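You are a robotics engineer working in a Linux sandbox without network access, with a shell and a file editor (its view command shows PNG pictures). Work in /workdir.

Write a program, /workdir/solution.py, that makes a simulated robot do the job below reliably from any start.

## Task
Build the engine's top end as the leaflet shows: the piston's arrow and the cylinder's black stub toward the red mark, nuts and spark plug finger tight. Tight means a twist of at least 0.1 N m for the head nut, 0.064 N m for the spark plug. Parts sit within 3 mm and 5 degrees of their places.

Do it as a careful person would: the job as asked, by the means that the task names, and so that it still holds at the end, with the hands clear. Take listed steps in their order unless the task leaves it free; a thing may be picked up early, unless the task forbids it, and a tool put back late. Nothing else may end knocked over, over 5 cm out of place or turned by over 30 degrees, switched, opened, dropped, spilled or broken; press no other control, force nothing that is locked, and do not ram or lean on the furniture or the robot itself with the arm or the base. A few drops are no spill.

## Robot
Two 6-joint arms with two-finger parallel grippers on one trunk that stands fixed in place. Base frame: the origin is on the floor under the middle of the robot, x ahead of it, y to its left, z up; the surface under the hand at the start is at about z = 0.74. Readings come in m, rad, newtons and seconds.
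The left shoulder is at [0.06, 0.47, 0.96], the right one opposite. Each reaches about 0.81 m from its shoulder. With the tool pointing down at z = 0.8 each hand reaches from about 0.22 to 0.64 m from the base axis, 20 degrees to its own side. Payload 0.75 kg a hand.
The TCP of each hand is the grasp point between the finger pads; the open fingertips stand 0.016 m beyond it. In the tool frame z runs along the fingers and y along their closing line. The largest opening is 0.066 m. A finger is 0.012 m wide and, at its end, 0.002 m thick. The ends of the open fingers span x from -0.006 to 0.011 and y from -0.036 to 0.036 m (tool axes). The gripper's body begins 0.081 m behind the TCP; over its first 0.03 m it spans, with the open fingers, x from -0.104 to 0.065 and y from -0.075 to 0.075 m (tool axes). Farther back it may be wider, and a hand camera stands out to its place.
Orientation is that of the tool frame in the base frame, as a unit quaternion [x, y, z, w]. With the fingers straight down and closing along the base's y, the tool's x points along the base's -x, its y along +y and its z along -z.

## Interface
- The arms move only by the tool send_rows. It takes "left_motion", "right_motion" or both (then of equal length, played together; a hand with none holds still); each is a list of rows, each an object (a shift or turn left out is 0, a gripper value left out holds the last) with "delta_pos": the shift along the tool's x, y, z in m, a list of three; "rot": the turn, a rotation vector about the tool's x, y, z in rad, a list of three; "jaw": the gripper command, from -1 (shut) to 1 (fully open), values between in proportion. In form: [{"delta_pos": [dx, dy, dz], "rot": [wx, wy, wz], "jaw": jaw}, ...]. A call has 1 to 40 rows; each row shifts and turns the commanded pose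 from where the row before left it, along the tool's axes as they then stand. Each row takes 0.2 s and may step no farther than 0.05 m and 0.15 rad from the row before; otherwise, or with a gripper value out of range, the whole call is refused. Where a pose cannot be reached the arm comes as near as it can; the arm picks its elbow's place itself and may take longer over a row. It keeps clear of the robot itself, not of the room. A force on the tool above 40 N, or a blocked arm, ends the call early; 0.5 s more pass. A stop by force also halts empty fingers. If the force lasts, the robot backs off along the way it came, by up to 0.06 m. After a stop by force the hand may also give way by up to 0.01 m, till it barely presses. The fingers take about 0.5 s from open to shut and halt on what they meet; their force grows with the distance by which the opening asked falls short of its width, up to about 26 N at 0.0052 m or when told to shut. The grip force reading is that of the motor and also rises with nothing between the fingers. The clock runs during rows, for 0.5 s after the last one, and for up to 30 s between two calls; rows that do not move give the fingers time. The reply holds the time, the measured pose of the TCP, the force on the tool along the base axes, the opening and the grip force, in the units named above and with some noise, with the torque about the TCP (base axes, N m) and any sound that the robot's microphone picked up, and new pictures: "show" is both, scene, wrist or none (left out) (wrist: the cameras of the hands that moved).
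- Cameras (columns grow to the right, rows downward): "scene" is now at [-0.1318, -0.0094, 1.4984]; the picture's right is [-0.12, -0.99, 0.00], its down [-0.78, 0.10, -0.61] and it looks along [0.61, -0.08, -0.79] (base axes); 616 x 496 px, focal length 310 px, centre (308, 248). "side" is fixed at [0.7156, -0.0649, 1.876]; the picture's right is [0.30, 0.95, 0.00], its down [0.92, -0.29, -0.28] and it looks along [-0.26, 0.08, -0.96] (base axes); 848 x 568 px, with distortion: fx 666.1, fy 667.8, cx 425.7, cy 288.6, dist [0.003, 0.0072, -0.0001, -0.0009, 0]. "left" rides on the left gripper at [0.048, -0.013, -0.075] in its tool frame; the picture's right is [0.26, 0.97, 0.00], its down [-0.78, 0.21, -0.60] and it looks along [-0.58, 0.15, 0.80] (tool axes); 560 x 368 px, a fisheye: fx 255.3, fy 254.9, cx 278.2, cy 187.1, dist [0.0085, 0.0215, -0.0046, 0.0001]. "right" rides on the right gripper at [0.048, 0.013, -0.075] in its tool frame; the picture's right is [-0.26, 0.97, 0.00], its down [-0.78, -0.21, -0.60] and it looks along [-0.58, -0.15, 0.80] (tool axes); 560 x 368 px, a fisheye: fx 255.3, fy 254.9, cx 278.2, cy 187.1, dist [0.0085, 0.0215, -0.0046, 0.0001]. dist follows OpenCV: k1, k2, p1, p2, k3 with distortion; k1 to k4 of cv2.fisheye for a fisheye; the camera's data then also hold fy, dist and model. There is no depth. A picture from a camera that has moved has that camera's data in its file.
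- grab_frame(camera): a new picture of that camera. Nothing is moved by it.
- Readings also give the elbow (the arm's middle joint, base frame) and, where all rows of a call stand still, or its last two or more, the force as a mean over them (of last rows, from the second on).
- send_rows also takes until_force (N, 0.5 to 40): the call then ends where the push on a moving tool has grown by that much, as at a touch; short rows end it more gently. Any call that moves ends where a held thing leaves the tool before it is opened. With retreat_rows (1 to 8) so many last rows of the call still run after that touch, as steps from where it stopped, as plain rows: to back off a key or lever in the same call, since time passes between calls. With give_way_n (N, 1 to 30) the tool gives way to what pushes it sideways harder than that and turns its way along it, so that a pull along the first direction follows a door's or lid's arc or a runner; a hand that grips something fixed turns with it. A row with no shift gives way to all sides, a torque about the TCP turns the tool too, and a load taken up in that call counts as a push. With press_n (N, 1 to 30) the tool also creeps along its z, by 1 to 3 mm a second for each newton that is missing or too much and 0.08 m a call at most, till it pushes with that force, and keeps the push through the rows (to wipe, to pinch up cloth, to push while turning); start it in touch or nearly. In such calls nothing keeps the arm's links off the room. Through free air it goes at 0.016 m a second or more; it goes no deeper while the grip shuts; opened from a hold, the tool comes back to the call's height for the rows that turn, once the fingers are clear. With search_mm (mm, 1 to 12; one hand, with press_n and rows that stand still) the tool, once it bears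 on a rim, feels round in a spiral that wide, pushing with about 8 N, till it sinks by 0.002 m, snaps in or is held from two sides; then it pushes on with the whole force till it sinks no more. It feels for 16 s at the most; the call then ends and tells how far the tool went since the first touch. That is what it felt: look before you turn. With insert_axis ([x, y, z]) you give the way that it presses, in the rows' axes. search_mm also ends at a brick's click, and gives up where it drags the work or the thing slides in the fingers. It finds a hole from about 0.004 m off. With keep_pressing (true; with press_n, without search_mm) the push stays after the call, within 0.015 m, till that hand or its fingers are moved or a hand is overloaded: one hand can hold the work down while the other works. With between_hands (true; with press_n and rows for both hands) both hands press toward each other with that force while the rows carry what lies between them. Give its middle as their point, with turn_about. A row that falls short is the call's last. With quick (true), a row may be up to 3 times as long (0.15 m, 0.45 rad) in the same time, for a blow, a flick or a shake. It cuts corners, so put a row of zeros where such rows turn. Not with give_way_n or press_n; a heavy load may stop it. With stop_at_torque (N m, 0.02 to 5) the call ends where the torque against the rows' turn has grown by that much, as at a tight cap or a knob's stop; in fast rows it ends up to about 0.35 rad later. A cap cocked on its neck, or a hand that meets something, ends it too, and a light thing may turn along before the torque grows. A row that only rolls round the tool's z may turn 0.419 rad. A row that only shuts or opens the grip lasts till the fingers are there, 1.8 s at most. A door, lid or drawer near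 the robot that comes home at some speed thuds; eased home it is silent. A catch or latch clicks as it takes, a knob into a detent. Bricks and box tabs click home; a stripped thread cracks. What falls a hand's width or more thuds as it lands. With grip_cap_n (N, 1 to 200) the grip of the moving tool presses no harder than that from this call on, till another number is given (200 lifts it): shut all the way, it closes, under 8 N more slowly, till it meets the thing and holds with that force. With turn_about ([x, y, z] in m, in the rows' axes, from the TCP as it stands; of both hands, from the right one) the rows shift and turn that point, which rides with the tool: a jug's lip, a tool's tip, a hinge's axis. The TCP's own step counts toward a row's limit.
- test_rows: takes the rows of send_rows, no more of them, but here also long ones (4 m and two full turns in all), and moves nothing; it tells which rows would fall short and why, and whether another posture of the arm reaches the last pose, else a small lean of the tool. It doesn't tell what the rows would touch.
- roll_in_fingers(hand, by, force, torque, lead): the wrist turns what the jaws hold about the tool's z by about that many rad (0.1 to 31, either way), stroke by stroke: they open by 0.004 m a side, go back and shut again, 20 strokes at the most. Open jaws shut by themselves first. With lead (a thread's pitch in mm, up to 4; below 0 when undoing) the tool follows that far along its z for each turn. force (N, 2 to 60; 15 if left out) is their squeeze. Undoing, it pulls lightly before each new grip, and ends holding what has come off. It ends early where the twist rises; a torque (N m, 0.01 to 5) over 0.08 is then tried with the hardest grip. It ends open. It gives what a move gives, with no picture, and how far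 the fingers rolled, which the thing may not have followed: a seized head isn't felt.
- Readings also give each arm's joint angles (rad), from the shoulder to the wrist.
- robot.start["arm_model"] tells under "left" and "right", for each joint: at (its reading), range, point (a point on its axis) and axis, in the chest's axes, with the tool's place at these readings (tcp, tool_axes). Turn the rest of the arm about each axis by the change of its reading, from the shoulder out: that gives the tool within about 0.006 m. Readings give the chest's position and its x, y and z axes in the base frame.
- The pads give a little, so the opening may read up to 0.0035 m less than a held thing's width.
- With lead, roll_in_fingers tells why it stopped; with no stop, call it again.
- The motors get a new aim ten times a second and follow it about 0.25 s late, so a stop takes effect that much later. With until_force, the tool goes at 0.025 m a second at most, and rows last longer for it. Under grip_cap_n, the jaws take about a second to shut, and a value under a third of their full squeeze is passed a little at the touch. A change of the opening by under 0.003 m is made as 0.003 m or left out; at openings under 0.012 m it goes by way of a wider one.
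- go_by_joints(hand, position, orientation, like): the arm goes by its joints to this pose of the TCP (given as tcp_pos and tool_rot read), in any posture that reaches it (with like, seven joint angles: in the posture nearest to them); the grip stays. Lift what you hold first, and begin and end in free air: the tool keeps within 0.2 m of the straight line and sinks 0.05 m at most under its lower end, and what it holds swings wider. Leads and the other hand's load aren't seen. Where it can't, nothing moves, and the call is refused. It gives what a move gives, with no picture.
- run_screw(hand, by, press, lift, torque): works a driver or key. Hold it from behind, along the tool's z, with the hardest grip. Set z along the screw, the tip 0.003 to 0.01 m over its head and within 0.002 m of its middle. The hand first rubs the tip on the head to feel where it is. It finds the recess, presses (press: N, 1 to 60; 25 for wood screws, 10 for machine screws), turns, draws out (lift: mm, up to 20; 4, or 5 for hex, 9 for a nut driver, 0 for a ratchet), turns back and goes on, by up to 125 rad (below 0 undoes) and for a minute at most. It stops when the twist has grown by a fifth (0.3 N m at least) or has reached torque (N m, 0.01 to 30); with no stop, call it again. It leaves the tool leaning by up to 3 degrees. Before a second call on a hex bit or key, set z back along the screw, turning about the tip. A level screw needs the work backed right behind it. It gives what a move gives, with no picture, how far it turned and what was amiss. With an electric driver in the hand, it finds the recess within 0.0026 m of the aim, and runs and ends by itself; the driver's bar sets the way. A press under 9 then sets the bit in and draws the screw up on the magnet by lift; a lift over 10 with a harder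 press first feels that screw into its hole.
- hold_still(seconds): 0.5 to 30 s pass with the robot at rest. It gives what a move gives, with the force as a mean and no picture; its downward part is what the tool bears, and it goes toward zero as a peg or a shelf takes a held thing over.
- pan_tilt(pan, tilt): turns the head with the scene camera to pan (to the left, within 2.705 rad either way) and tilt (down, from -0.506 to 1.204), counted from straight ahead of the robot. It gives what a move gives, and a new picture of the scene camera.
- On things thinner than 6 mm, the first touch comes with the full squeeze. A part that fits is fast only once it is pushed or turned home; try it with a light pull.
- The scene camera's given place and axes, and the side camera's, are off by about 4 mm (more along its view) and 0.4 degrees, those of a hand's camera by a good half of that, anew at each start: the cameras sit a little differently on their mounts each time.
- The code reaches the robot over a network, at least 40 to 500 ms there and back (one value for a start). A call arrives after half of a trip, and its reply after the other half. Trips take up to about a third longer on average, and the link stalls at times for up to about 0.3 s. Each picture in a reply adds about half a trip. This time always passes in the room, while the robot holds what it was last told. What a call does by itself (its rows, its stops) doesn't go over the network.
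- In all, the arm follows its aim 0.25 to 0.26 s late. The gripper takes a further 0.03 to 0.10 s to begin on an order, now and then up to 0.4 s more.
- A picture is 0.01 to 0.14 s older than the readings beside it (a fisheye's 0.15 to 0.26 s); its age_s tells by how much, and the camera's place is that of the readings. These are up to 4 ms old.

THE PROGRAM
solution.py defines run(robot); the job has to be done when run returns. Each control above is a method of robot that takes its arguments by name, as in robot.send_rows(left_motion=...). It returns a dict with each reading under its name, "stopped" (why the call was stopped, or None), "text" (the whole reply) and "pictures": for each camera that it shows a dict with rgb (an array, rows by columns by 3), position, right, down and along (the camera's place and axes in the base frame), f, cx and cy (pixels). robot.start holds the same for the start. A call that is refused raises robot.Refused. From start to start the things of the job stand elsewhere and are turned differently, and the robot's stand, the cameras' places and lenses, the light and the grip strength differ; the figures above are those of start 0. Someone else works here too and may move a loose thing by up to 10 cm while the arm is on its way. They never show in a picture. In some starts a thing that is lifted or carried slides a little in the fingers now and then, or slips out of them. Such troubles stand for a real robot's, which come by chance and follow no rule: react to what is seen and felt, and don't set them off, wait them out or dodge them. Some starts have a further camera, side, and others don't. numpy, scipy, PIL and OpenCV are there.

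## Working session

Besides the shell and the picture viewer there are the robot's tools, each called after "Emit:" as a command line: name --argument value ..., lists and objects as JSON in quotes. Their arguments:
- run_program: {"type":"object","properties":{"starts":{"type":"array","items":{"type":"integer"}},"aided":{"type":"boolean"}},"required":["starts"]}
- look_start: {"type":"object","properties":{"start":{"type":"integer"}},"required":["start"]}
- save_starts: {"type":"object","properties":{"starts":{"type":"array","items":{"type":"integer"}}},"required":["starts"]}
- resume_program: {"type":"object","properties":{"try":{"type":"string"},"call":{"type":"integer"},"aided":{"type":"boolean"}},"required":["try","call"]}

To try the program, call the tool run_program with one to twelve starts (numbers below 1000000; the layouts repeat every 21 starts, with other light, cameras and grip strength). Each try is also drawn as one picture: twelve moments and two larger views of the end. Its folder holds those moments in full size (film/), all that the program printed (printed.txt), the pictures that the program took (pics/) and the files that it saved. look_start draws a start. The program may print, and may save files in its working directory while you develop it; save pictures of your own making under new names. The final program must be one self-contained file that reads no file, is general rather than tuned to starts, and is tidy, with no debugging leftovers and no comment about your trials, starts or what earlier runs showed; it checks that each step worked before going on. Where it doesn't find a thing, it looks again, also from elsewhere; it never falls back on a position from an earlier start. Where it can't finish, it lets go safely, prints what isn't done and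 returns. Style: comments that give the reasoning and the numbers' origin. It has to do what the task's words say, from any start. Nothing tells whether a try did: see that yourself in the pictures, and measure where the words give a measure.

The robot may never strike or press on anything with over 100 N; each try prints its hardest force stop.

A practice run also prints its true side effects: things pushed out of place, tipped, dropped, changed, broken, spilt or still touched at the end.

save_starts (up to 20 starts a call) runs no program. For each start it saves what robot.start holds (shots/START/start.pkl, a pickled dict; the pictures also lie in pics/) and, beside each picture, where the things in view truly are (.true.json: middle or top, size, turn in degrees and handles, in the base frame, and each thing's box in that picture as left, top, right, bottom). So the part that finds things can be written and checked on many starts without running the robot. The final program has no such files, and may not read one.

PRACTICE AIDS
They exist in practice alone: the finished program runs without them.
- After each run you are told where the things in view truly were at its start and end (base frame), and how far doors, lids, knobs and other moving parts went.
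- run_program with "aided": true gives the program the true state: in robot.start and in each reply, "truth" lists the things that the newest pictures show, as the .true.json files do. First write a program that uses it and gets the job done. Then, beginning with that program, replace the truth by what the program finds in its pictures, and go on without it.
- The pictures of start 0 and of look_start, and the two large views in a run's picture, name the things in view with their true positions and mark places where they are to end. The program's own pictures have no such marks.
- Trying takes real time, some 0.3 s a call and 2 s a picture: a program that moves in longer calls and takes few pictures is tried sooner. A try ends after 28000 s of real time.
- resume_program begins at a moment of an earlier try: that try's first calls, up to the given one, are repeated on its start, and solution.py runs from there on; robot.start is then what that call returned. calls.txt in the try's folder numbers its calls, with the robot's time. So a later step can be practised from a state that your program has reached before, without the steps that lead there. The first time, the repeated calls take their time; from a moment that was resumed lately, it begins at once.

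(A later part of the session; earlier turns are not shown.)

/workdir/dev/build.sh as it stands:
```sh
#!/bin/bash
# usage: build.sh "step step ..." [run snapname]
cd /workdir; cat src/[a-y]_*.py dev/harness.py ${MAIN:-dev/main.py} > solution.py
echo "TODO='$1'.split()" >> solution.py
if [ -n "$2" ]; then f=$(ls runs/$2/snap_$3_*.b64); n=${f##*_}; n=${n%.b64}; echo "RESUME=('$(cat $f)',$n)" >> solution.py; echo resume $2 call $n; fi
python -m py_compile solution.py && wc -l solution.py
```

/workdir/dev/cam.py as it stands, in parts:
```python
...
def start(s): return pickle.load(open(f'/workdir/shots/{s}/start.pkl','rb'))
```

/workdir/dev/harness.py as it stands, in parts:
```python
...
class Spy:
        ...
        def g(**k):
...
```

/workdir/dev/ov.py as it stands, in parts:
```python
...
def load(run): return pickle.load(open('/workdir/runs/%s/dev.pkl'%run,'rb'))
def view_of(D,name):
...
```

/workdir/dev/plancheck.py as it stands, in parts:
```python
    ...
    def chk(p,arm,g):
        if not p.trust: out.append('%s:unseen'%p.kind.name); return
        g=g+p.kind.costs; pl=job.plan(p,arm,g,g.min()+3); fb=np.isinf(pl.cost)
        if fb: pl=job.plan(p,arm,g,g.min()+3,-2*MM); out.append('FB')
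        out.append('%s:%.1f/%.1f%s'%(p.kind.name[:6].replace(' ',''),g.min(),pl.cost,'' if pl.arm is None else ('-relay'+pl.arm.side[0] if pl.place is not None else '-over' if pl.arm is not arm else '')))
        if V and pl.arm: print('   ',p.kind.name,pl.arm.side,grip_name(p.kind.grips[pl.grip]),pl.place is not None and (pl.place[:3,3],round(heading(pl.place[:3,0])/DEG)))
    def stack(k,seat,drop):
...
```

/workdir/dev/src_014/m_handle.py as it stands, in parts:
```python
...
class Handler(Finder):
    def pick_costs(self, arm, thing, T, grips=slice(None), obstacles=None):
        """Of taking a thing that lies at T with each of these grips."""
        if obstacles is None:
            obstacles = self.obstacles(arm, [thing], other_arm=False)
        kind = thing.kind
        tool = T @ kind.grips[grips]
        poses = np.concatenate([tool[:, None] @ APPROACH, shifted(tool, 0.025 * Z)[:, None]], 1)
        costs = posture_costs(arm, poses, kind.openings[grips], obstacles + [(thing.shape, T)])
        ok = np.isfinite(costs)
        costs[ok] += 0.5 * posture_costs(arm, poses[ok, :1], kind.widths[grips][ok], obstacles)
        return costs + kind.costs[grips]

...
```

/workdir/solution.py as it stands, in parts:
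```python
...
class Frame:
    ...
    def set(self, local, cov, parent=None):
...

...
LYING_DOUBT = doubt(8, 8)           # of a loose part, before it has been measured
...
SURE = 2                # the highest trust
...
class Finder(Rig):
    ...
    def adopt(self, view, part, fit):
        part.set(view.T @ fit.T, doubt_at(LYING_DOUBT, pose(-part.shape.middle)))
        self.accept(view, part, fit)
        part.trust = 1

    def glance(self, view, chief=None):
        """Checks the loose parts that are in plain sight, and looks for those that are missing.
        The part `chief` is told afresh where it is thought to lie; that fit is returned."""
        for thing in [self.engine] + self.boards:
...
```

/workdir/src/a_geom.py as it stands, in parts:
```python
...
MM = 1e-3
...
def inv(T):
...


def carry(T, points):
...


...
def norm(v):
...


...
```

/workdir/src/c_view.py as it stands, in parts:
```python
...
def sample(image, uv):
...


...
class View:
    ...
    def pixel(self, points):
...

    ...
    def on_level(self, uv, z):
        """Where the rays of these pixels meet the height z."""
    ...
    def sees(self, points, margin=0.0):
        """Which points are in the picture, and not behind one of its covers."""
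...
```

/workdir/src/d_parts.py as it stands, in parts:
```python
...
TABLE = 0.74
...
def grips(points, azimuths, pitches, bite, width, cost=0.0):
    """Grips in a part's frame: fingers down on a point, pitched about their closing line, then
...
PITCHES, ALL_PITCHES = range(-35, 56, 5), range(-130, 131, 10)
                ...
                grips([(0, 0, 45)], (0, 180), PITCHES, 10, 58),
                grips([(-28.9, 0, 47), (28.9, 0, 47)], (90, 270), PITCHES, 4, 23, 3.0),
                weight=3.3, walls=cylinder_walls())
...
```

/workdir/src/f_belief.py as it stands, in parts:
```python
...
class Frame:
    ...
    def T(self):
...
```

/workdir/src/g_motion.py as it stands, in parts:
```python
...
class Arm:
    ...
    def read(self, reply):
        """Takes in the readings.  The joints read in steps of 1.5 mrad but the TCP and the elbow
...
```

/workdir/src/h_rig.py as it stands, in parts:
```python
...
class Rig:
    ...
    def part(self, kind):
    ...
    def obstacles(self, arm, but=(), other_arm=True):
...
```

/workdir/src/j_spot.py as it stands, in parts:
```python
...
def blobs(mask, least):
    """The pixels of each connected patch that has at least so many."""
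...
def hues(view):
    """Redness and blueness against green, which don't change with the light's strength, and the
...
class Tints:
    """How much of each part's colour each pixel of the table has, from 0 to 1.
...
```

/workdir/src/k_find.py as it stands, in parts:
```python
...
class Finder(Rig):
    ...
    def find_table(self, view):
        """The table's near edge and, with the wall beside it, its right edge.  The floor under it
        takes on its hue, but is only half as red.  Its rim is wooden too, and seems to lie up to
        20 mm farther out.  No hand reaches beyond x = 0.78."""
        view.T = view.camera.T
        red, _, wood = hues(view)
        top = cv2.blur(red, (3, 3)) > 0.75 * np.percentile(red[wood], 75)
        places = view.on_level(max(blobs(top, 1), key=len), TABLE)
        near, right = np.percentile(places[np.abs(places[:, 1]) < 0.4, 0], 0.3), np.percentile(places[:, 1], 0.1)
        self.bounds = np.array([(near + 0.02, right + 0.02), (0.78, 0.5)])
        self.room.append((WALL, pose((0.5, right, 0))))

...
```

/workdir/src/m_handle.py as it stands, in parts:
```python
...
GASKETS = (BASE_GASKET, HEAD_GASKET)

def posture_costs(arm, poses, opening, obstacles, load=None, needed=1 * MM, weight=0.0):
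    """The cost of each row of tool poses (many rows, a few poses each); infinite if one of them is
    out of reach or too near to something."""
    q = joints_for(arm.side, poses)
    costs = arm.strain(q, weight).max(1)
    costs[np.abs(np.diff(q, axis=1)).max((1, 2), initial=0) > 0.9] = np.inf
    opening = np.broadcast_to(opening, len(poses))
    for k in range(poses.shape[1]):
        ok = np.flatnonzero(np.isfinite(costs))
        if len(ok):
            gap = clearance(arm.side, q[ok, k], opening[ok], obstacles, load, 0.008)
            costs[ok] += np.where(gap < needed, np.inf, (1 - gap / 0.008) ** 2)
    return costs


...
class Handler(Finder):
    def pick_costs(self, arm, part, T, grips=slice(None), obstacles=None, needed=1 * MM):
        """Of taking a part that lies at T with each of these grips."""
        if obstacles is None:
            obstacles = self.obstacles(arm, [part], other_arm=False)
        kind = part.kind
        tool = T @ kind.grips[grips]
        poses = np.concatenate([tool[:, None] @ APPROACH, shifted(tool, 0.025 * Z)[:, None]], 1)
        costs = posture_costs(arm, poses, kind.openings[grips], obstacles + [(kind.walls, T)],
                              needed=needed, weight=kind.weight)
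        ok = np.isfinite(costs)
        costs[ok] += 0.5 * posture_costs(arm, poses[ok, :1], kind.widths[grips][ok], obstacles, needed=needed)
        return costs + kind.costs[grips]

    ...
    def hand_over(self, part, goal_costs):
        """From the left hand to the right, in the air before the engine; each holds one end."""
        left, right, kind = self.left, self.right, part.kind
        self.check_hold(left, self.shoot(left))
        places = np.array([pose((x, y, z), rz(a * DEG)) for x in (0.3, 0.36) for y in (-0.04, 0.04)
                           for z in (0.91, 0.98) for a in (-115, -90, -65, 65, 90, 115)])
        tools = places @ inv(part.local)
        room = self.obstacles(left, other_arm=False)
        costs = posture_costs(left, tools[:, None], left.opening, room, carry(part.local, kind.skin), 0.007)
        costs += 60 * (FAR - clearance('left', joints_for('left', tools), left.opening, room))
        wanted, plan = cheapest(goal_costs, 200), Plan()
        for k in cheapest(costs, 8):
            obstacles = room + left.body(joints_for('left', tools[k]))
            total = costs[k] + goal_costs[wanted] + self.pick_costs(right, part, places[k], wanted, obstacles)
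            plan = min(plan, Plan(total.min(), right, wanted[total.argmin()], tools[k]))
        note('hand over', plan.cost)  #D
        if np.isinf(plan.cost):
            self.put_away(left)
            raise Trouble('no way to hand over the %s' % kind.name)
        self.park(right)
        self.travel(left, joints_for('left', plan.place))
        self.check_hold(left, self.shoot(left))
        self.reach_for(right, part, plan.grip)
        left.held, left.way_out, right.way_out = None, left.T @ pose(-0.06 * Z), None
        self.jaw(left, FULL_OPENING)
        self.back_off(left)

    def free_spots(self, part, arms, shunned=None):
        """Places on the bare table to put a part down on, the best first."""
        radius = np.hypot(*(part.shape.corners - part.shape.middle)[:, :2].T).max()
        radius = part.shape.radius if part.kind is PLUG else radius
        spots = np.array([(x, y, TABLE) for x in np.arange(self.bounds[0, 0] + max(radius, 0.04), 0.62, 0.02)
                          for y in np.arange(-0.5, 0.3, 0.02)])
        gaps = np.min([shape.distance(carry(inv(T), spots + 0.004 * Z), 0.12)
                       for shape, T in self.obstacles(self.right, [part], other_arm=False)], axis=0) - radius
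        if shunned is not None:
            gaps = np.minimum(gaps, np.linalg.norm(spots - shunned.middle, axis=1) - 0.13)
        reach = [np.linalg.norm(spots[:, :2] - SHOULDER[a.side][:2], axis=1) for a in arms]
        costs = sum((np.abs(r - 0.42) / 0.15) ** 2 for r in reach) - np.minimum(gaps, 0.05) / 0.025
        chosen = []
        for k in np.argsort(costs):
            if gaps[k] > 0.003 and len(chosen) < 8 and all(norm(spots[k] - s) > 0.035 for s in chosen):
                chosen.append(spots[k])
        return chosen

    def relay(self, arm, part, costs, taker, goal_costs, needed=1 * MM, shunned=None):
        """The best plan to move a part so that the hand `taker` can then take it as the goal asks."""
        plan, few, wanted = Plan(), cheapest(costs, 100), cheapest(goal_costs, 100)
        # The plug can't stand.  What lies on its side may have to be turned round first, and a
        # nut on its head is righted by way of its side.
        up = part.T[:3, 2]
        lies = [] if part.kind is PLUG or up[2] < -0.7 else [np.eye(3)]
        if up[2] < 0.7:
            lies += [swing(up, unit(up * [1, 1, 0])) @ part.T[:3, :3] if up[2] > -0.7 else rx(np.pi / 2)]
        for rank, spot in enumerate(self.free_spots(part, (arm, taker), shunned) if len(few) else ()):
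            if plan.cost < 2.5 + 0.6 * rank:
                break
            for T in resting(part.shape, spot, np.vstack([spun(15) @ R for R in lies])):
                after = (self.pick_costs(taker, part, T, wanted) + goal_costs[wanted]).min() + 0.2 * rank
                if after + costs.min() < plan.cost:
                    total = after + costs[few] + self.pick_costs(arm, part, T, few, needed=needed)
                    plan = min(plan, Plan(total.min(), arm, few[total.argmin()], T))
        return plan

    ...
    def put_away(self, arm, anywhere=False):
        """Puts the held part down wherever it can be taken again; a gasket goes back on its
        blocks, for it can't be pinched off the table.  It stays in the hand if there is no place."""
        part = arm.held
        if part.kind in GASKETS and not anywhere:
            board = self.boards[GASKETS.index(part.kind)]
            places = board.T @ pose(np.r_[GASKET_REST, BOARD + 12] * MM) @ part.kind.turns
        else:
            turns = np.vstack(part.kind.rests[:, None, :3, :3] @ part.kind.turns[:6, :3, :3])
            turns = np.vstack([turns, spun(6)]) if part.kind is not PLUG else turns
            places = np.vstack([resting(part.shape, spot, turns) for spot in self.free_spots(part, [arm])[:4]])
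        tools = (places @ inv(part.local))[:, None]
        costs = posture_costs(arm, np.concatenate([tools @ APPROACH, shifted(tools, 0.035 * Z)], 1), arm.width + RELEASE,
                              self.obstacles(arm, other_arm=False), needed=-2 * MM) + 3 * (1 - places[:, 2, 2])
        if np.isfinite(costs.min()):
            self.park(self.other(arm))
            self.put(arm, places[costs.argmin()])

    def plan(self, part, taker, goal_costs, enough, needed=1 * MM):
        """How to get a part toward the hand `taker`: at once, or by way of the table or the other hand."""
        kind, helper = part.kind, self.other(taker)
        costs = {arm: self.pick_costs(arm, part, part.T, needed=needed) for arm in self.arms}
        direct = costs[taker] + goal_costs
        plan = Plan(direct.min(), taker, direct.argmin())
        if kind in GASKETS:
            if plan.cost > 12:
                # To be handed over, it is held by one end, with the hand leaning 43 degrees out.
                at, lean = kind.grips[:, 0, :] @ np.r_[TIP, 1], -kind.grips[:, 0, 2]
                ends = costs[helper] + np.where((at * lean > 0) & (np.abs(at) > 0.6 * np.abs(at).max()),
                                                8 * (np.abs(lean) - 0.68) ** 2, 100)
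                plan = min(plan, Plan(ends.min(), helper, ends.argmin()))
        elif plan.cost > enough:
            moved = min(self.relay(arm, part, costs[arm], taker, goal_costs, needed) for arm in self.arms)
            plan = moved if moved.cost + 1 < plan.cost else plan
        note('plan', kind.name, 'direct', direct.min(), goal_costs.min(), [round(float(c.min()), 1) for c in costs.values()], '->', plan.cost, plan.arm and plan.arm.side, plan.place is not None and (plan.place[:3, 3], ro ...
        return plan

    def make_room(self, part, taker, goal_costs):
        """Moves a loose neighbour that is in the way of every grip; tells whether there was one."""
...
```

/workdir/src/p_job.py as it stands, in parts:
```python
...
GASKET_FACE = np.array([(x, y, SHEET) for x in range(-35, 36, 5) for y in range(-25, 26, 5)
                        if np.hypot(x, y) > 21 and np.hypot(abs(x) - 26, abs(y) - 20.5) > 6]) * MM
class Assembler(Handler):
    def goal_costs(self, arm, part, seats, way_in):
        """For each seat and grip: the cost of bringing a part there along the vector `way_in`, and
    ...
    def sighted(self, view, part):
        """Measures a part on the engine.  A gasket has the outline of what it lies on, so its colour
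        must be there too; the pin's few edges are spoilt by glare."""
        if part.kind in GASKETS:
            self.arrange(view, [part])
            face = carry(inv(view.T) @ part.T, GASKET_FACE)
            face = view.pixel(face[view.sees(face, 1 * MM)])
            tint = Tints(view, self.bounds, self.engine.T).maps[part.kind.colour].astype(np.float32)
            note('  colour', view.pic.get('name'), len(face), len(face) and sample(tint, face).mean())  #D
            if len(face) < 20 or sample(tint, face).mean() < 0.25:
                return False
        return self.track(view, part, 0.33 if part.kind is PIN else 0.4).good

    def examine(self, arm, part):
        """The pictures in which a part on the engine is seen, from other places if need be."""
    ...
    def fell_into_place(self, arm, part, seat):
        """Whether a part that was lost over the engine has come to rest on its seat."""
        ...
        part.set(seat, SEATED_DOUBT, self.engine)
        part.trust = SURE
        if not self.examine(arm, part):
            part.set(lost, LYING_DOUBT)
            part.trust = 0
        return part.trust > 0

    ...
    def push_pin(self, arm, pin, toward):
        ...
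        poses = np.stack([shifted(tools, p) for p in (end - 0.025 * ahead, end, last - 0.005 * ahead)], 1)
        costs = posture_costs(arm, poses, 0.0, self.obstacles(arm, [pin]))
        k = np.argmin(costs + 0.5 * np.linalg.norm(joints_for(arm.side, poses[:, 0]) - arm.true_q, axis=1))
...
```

```bash
cd /workdir; python - <<'EOF'
def sub(f,a,b):
    s=open('src/'+f).read(); assert s.count(a)==1,(f,a,s.count(a)); open('src/'+f,'w').write(s.replace(a,b))
sub('d_parts.py',"grips([(-28.9, 0, 47), (28.9, 0, 47)], (90, 270), PITCHES, 4, 23, 3.0)","grips([(-28.9, 0, 55), (28.9, 0, 55)], (90, 270), range(-15, 51, 5), 8, 23, 3.0)")
f='m_handle.py'
sub(f,"load=None, needed=1 * MM, weight=0.0):","load=None, needed=-2 * MM, weight=0.0):")
sub(f,'''out of reach or too near to something."""''','''out of reach or too near to something.  As a last resort a finger may brush by."""''')
sub(f,"costs[ok] += np.where(gap < needed, np.inf, (1 - gap / 0.008) ** 2)","costs[ok] += np.where(gap < needed, np.inf, (1 - gap / 0.008) ** 2 + np.maximum(1 - gap / 0.0015, 0) ** 2)")
sub(f,"grips=slice(None), obstacles=None, needed=1 * MM):","grips=slice(None), obstacles=None):")
sub(f,'''obstacles + [(kind.walls, T)],
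                              needed=needed, weight=kind.weight)''','''obstacles + [(kind.walls, T)], weight=kind.weight)''')
sub(f,"kind.widths[grips][ok], obstacles, needed=needed)","kind.widths[grips][ok], obstacles)")
sub(f,"taker, goal_costs, needed=1 * MM, shunned=None):","taker, goal_costs, shunned=None):")
sub(f,"self.pick_costs(arm, part, T, few, needed=needed)","self.pick_costs(arm, part, T, few)")
sub(f,"self.obstacles(arm, other_arm=False), needed=-2 * MM) + 3","self.obstacles(arm, other_arm=False)) + 3")
sub(f,"goal_costs, enough, needed=1 * MM):","goal_costs, enough):")
sub(f,"self.pick_costs(arm, part, part.T, needed=needed) for","self.pick_costs(arm, part, part.T) for")
sub(f,'''            moved = min(self.relay(arm, part, costs[arm], taker, goal_costs, needed) for arm in self.arms)
''','''            moved = min(self.relay(arm, part, costs[arm], taker, goal_costs) for arm in self.arms)
            for arm in self.arms:
                # What can only be taken badly may have to be brought near first, for a better grip.
                if 3 < costs[arm].min() < min(plan, moved).cost - goal_costs.min() - 6:
                    moved = min(moved, self.relay(arm, part, costs[arm] + goal_costs.min() + 4, arm, kind.costs))
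''')
sub(f,'''            if np.isinf(plan.cost):
                if self.make_room(part, taker, goal_costs):
                    continue
                plan = self.plan(part, taker, goal_costs, enough, -2 * MM)      # a finger may brush by
            if np.isinf(plan.cost):
''','''            if np.isinf(plan.cost):
                if self.make_room(part, taker, goal_costs):
                    continue
''')
sub(f,"for y in np.arange(-0.5, 0.3, 0.02)])","for y in np.arange(-0.5, 0.45, 0.02)])")
f='p_job.py'
sub(f,"posture_costs(arm, poses, 0.0, self.obstacles(arm, [pin]))","posture_costs(arm, poses, 0.0, self.obstacles(arm, [pin]), needed=1 * MM)")
s=open('dev/plancheck.py').read()
s=s.replace("""; fb=np.isinf(pl.cost)
        if fb: pl=job.plan(p,arm,g,g.min()+3,-2*MM); out.append('FB')""","")
s=s.replace("if V and pl.arm: print(","if V and pl.arm and pl.cost>4.5: print(")
open('dev/plancheck.py','w').write(s)
EOF
cat > /tmp/t.py <<'EOF'
exec(open('/workdir/dev/plan.py').read())
E=json.load(open('/workdir/dev/engines.json'))
for n in (0,2,3,8,17):
    st=pickle.load(open('/workdir/shots/%d/start.pkl'%n,'rb'))
    for c in ('scene','side'):
        if c not in st['pictures']: continue
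        view=View(st['pictures'][c]); red,_,wood=hues(view); top=cv2.blur(red,(3,3))>0.75*np.percentile(red[wood],75)
        P=np.vstack([view.on_level(b,TABLE) for b in blobs(top,300)]); print(n,c,E[str(n)],np.percentile(P[:,:2],[0.3,99.7],axis=0).T.round(2).tolist())
EOF
export OMP_NUM_THREADS=1; python /tmp/t.py; (V=1 python dev/plancheck.py 2 3 0 7 9 > /tmp/pc1.txt 2>&1 &); V=1 python dev/plancheck.py 17 20 8 18 > /tmp/pc2.txt 2>&1; sleep 5; cat /tmp/pc1.txt /tmp/pc2.txt | cut -c1-330
```

```text
0 scene [0.463, -0.045] [[0.24, 0.93], [-0.63, 0.62]]
0 side [0.463, -0.045] [[0.25, 0.94], [-0.64, 0.56]]
2 scene [0.563, -0.045] [[0.33, 1.01], [-0.64, 0.65]]
2 side [0.563, -0.045] [[0.35, 0.95], [-0.63, 0.56]]
3 scene [0.513, -0.095] [[0.29, 1.24], [-0.69, 0.51]]
3 side [0.513, -0.095] [[-0.87, 0.99], [-0.55, 0.5]]
8 scene [0.463, -0.145] [[0.24, 1.16], [-0.73, 0.46]]
8 side [0.463, -0.145] [[0.25, 1.03], [-0.72, 0.46]]
17 scene [0.563, -0.045] [[0.33, 1.28], [-0.63, 0.64]]
17 side [0.563, -0.045] [[0.35, 1.19], [-0.63, 0.52]]
    pin left at[-12.   0.  -2.] az0 p-35 False
    cylinder left at[ 2. -0. 35.] az180 p-10 (array([0.414, 0.045, 0.74 ]), -90)
    head right at[ 0.  0. 20.] az30 p-40 (array([ 0.41, -0.24,  0.74]), -75)
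    plug right at[ 2. -1. 34.] az150 p-70 (array([ 0.431, -0.29 ,  0.748]), -164)
2 17s baseg:2.0/2.0-over piston:1.7/2.1 pin:0.4/inf cylind:4.0/6.2-relayl headg:2.0/3.0 head:1.9/10.6-relayr nut:2.1/2.6(2.1 L0 p45) nut:2.1/2.4(2.2 L0 p45) nut:1.5/2.1(1.9 L0 p35) nut:2.2/2.8(2.7 L0 p50) plug:1.9/5.4-relayr(1.9 L0 p45)
    cylinder left at[-29.  -4.  48.] az-90 p30 (array([ 0.356, -0.099,  0.74 ]), -15)
3 8s baseg:0.7/2.0-over piston:1.8/3.0-relayr pin:0.7/1.6 cylind:0.1/9.1-relayl headg:0.7/1.2 head:0.3/1.4 nut:0.3/0.8(0.8 L1 p40) nut:0.3/0.8(0.7 L1 p40) nut:0.0/0.3(0.4 L1 p25) nut:1.1/2.2(1.3 L1 p45) plug:0.2/3.1(0.3 L1 p40)
    piston left at[ 2. -0. 27.] az-10 p50 (array([0.347, 0.   , 0.74 ]), -105)
    nut right at[ 2. -0. 11.] az180 p-90 False
    nut right at[ 2.  0. 12.] az0 p110 (array([ 0.39 , -0.207,  0.748]), 24)
0 20s baseg:0.7/2.0-over piston:1.8/4.6-relayl pin:0.2/0.9 cylind:0.1/2.2-relayl headg:0.7/1.2 head:0.3/0.9 nut:0.3/0.7(0.6 L1 p40) nut:0.3/1.3(0.8 L1 p45) nut:0.1/6.3(0.4 L1 p25) nut:1.5/5.1-relayr(2.0 L0 p35) plug:0.4/3.9(0.6 L1 p40)
    head right at[ 0.  0. 21.] az150 p60 False
7 14s baseg:0.7/2.0-over piston:1.8/3.0-relayl pin:0.2/0.9 cylind:0.0/2.1-relayl headg:0.6/1.1 head:0.2/11.5 nut:0.2/0.9(0.6 L1 p35) nut:0.2/0.5(0.8 L1 p40) nut:0.0/0.2(0.4 L1 p25) nut:1.5/2.2(1.7 L1 p45) plug:0.3/3.0-relayr(0.4 L1 p40)
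    nut right at[-1.  1. 10.] az120 p50 False
9 12s baseg:0.7/2.0-over piston:1.8/3.0-relayl pin:0.2/0.7 cylind:0.0/2.1-relayl headg:0.6/1.1 head:0.2/0.7 nut:0.2/0.7(0.6 L1 p35) nut:0.2/0.8(0.8 L1 p40) nut:0.1/0.3(0.4 L1 p25) nut:1.5/6.4(1.7 L1 p45) plug:0.3/3.6(0.4 L1 p40)
    cylinder left at[29. -5. 49.] az-90 p40 (array([0.468, 0.443, 0.74 ]), -30)
    head right at[ 0.  0. 21.] az-30 p60 False
    plug right at[ 2. -2. 36.] az135 p-110 (array([ 0.401, -0.236,  0.748]), 40)
17 18s baseg:1.8/2.0-over piston:1.7/2.1-relayr pin:0.4/1.5 cylind:3.1/15.5-relayl headg:1.8/2.7 head:1.6/12.0 nut:2.0/2.5(2.1 L0 p45) nut:2.0/2.6(2.2 L0 p45) nut:1.5/2.1(1.7 L1 p45) nut:2.1/3.1(2.6 L0 p50) plug:1.9/9.2-relayr(1.9 L0 p45)
    cylinder left at[-29.   5.  48.] az90 p35 (array([0.363, 0.   , 0.74 ]), 180)
    nut right at[ 1. -1.  9.] az-30 p50 (array([ 0.347, -0.16 ,  0.74 ]), 165)
    nut left at[-0. -1.  8.] az90 p-40 (array([0.347, 0.   , 0.74 ]), -15)
    plug right at[ 2. -2. 34.] az-45 p80 False
20 19s baseg:0.7/2.0-over piston:1.7/2.7-relayr pin:0.7/1.5 cylind:0.1/8.0-relayl headg:0.7/1.2 head:0.3/0.8 nut:0.2/0.7(0.7 L1 p40) nut:0.2/0.7(0.6 L1 p40) nut:0.0/5.1-relayr(0.4 L1 p20) nut:0.9/7.4-relayl(1.1 L1 p45) plug:0.1/5.1(0.2 L1 p40)
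    head right at[ 0.  0. 20.] az30 p-35 False
8 32s baseg:0.4/2.0-over piston:0.2/0.7-relayr pin:0.8/1.5 cylind:0.0/2.6-relayl headg:0.4/0.6 head:0.1/7.1 nut:0.0/0.1(0.3 L1 p10) nut:0.0/1.0(0.3 L1 p10) nut:0.0/0.2(0.2 L1 p0) nut:0.0/0.2(0.5 L1 p25) plug:0.0/2.6(0.0 L1 p15)
    head right at[ 0.  0. 20.] az-30 p-40 False
18 16s baseg:0.7/2.0-over piston:1.8/3.5 pin:0.2/0.9 cylind:0.0/2.1-relayl headg:0.6/1.1 head:0.2/7.4 nut:0.2/1.0(0.6 L1 p35) nut:0.2/0.4(0.8 L1 p40) nut:0.0/0.3(0.4 L1 p25) nut:1.5/2.0(1.7 L1 p45) plug:0.3/2.5(0.4 L1 p40)
```

```bash
cd /workdir; python - <<'EOF'
def sub(f,a,b):
    s=open('src/'+f).read(); assert s.count(a)==1,(f,a,s.count(a)); open('src/'+f,'w').write(s.replace(a,b))
sub('m_handle.py',"for y in np.arange(-0.5, 0.45, 0.02)])","for y in np.arange(-0.5, self.bounds[1, 1] - radius, 0.02)])")
sub('k_find.py',"(0.78, 0.5)])","(0.78, min(right + 1.16, 0.5))])")
sub('k_find.py','''20 mm farther out.  No hand reaches beyond x = 0.78."""''','''20 mm farther out.  It is 1.2 m wide, and no hand reaches beyond x = 0.78."""''')
EOF
cat > /tmp/t.py <<'EOF'
exec(open('/workdir/dev/det.py').read())
def frac(D,f,kind,T):
    v=view_of(D,f['pic']); v.T=f['cam']; v.covers=[(eval(k),M) for k,M in f['covers'] if k and 'GASKET' not in k]
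    face=carry(T,GASKET_FACE); face=v.pixel(face[v.sees(face,1*MM)])
    e=[g for g in D['fits'] if g['what']=='engine' and g['good']][-1]
    t=Tints(v,np.array([(0.25,-0.6),(0.78,0.5)]),e['cam']@e['T']).maps[kind.colour].astype(np.float32)
    return '%s:%d/%.2f'%(f['pic'][4],len(face),sample(t,face).mean() if len(face) else 0)
for r in sorted(glob.glob('runs/016_*')):
    D=load(r[5:])
    for kind in GASKETS:
        F=[f for f in D['fits'] if f['what']==kind.name and not f['held'] and (f['cam']@f['T'])[2,3]>0.82 and norm((f['cam']@f['T'])[:2,3]-(0.5,-0.08))<0.1]
        if not F: continue
        W=F[-1]['cam']@F[-1]['T']
        H=[f for f in D['fits'] if f['what']==kind.name and f['held'] and (f['cam']@f['T'])[2,3]>0.91 and norm((f['cam']@f['T'])[:2,3]-W[:2,3])<0.01][:2]
        print(r[5:],kind.name,[frac(D,f,kind,f['T']) for f in F],'absent',[frac(D,f,kind,inv(f['cam'])@W) for f in H])
EOF
OMP_NUM_THREADS=1 python /tmp/t.py
```

```text
016_start0 base gasket ['r:54/1.00', 'l:58/1.00'] absent ['r:20/0.00', 'l:56/0.00']
016_start0 head gasket ['r:84/0.01', 'l:58/0.66'] absent ['r:80/0.05', 'l:58/0.00']
016_start1 base gasket ['r:54/1.00', 'l:58/1.00'] absent ['r:19/0.00', 'l:56/0.00']
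016_start10 base gasket ['r:53/1.00', 'l:57/1.00'] absent ['r:15/0.00', 'l:57/0.00']
016_start10 head gasket ['r:81/0.66', 'l:67/0.00'] absent ['r:81/0.29', 'l:67/0.00']
016_start12 base gasket ['r:55/1.00', 'l:66/1.00'] absent ['r:23/0.00', 'l:66/0.00']
016_start12 head gasket ['r:84/0.46', 'l:65/0.00'] absent ['r:82/0.23', 'l:65/0.00']
016_start17 base gasket ['r:56/0.99', 'l:57/1.00'] absent ['r:13/0.00', 'l:61/0.00']
016_start2 base gasket ['r:55/0.99', 'l:60/1.00'] absent ['r:16/0.00', 'l:60/0.00']
016_start20 base gasket ['r:57/1.00', 'l:58/1.00'] absent ['r:15/0.00', 'l:58/0.00']
016_start5 base gasket ['r:55/1.00', 'l:58/1.00'] absent ['r:23/0.00', 'l:58/0.00']
016_start5 head gasket ['r:84/0.02', 'l:76/0.82'] absent ['r:81/0.22', 'l:76/0.00']
```

```bash
cd /workdir; python - <<'EOF'
def sub(f,a,b):
    s=open('src/'+f).read(); assert s.count(a)==1,(f,a,s.count(a)); open('src/'+f,'w').write(s.replace(a,b))
f='p_job.py'
sub(f,'''A gasket has the outline of what it lies on, so its colour
        must be there too; the pin's few edges are spoilt by glare."""
        if part.kind in GASKETS:''','''A gasket has the outline of what it lies on, so if it is
        in doubt its colour must be there too; the pin's few edges are spoilt by glare."""
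        if part.kind in GASKETS and part.trust < SURE:''')
sub(f,'''        part.trust = SURE
        if not self.examine(arm, part):
            part.set(lost, LYING_DOUBT)
            part.trust = 0
''','''        part.trust = 1
        part.trust = SURE if self.examine(arm, part) else 0
        if not part.trust:
            part.set(lost, LYING_DOUBT)
''')
sub(f,"mean() < 0.25:","mean() < 0.3:")
EOF
dev/build.sh 12; python -m pyflakes solution.py 2>/dev/null | head
```

```text
2666 solution.py
```

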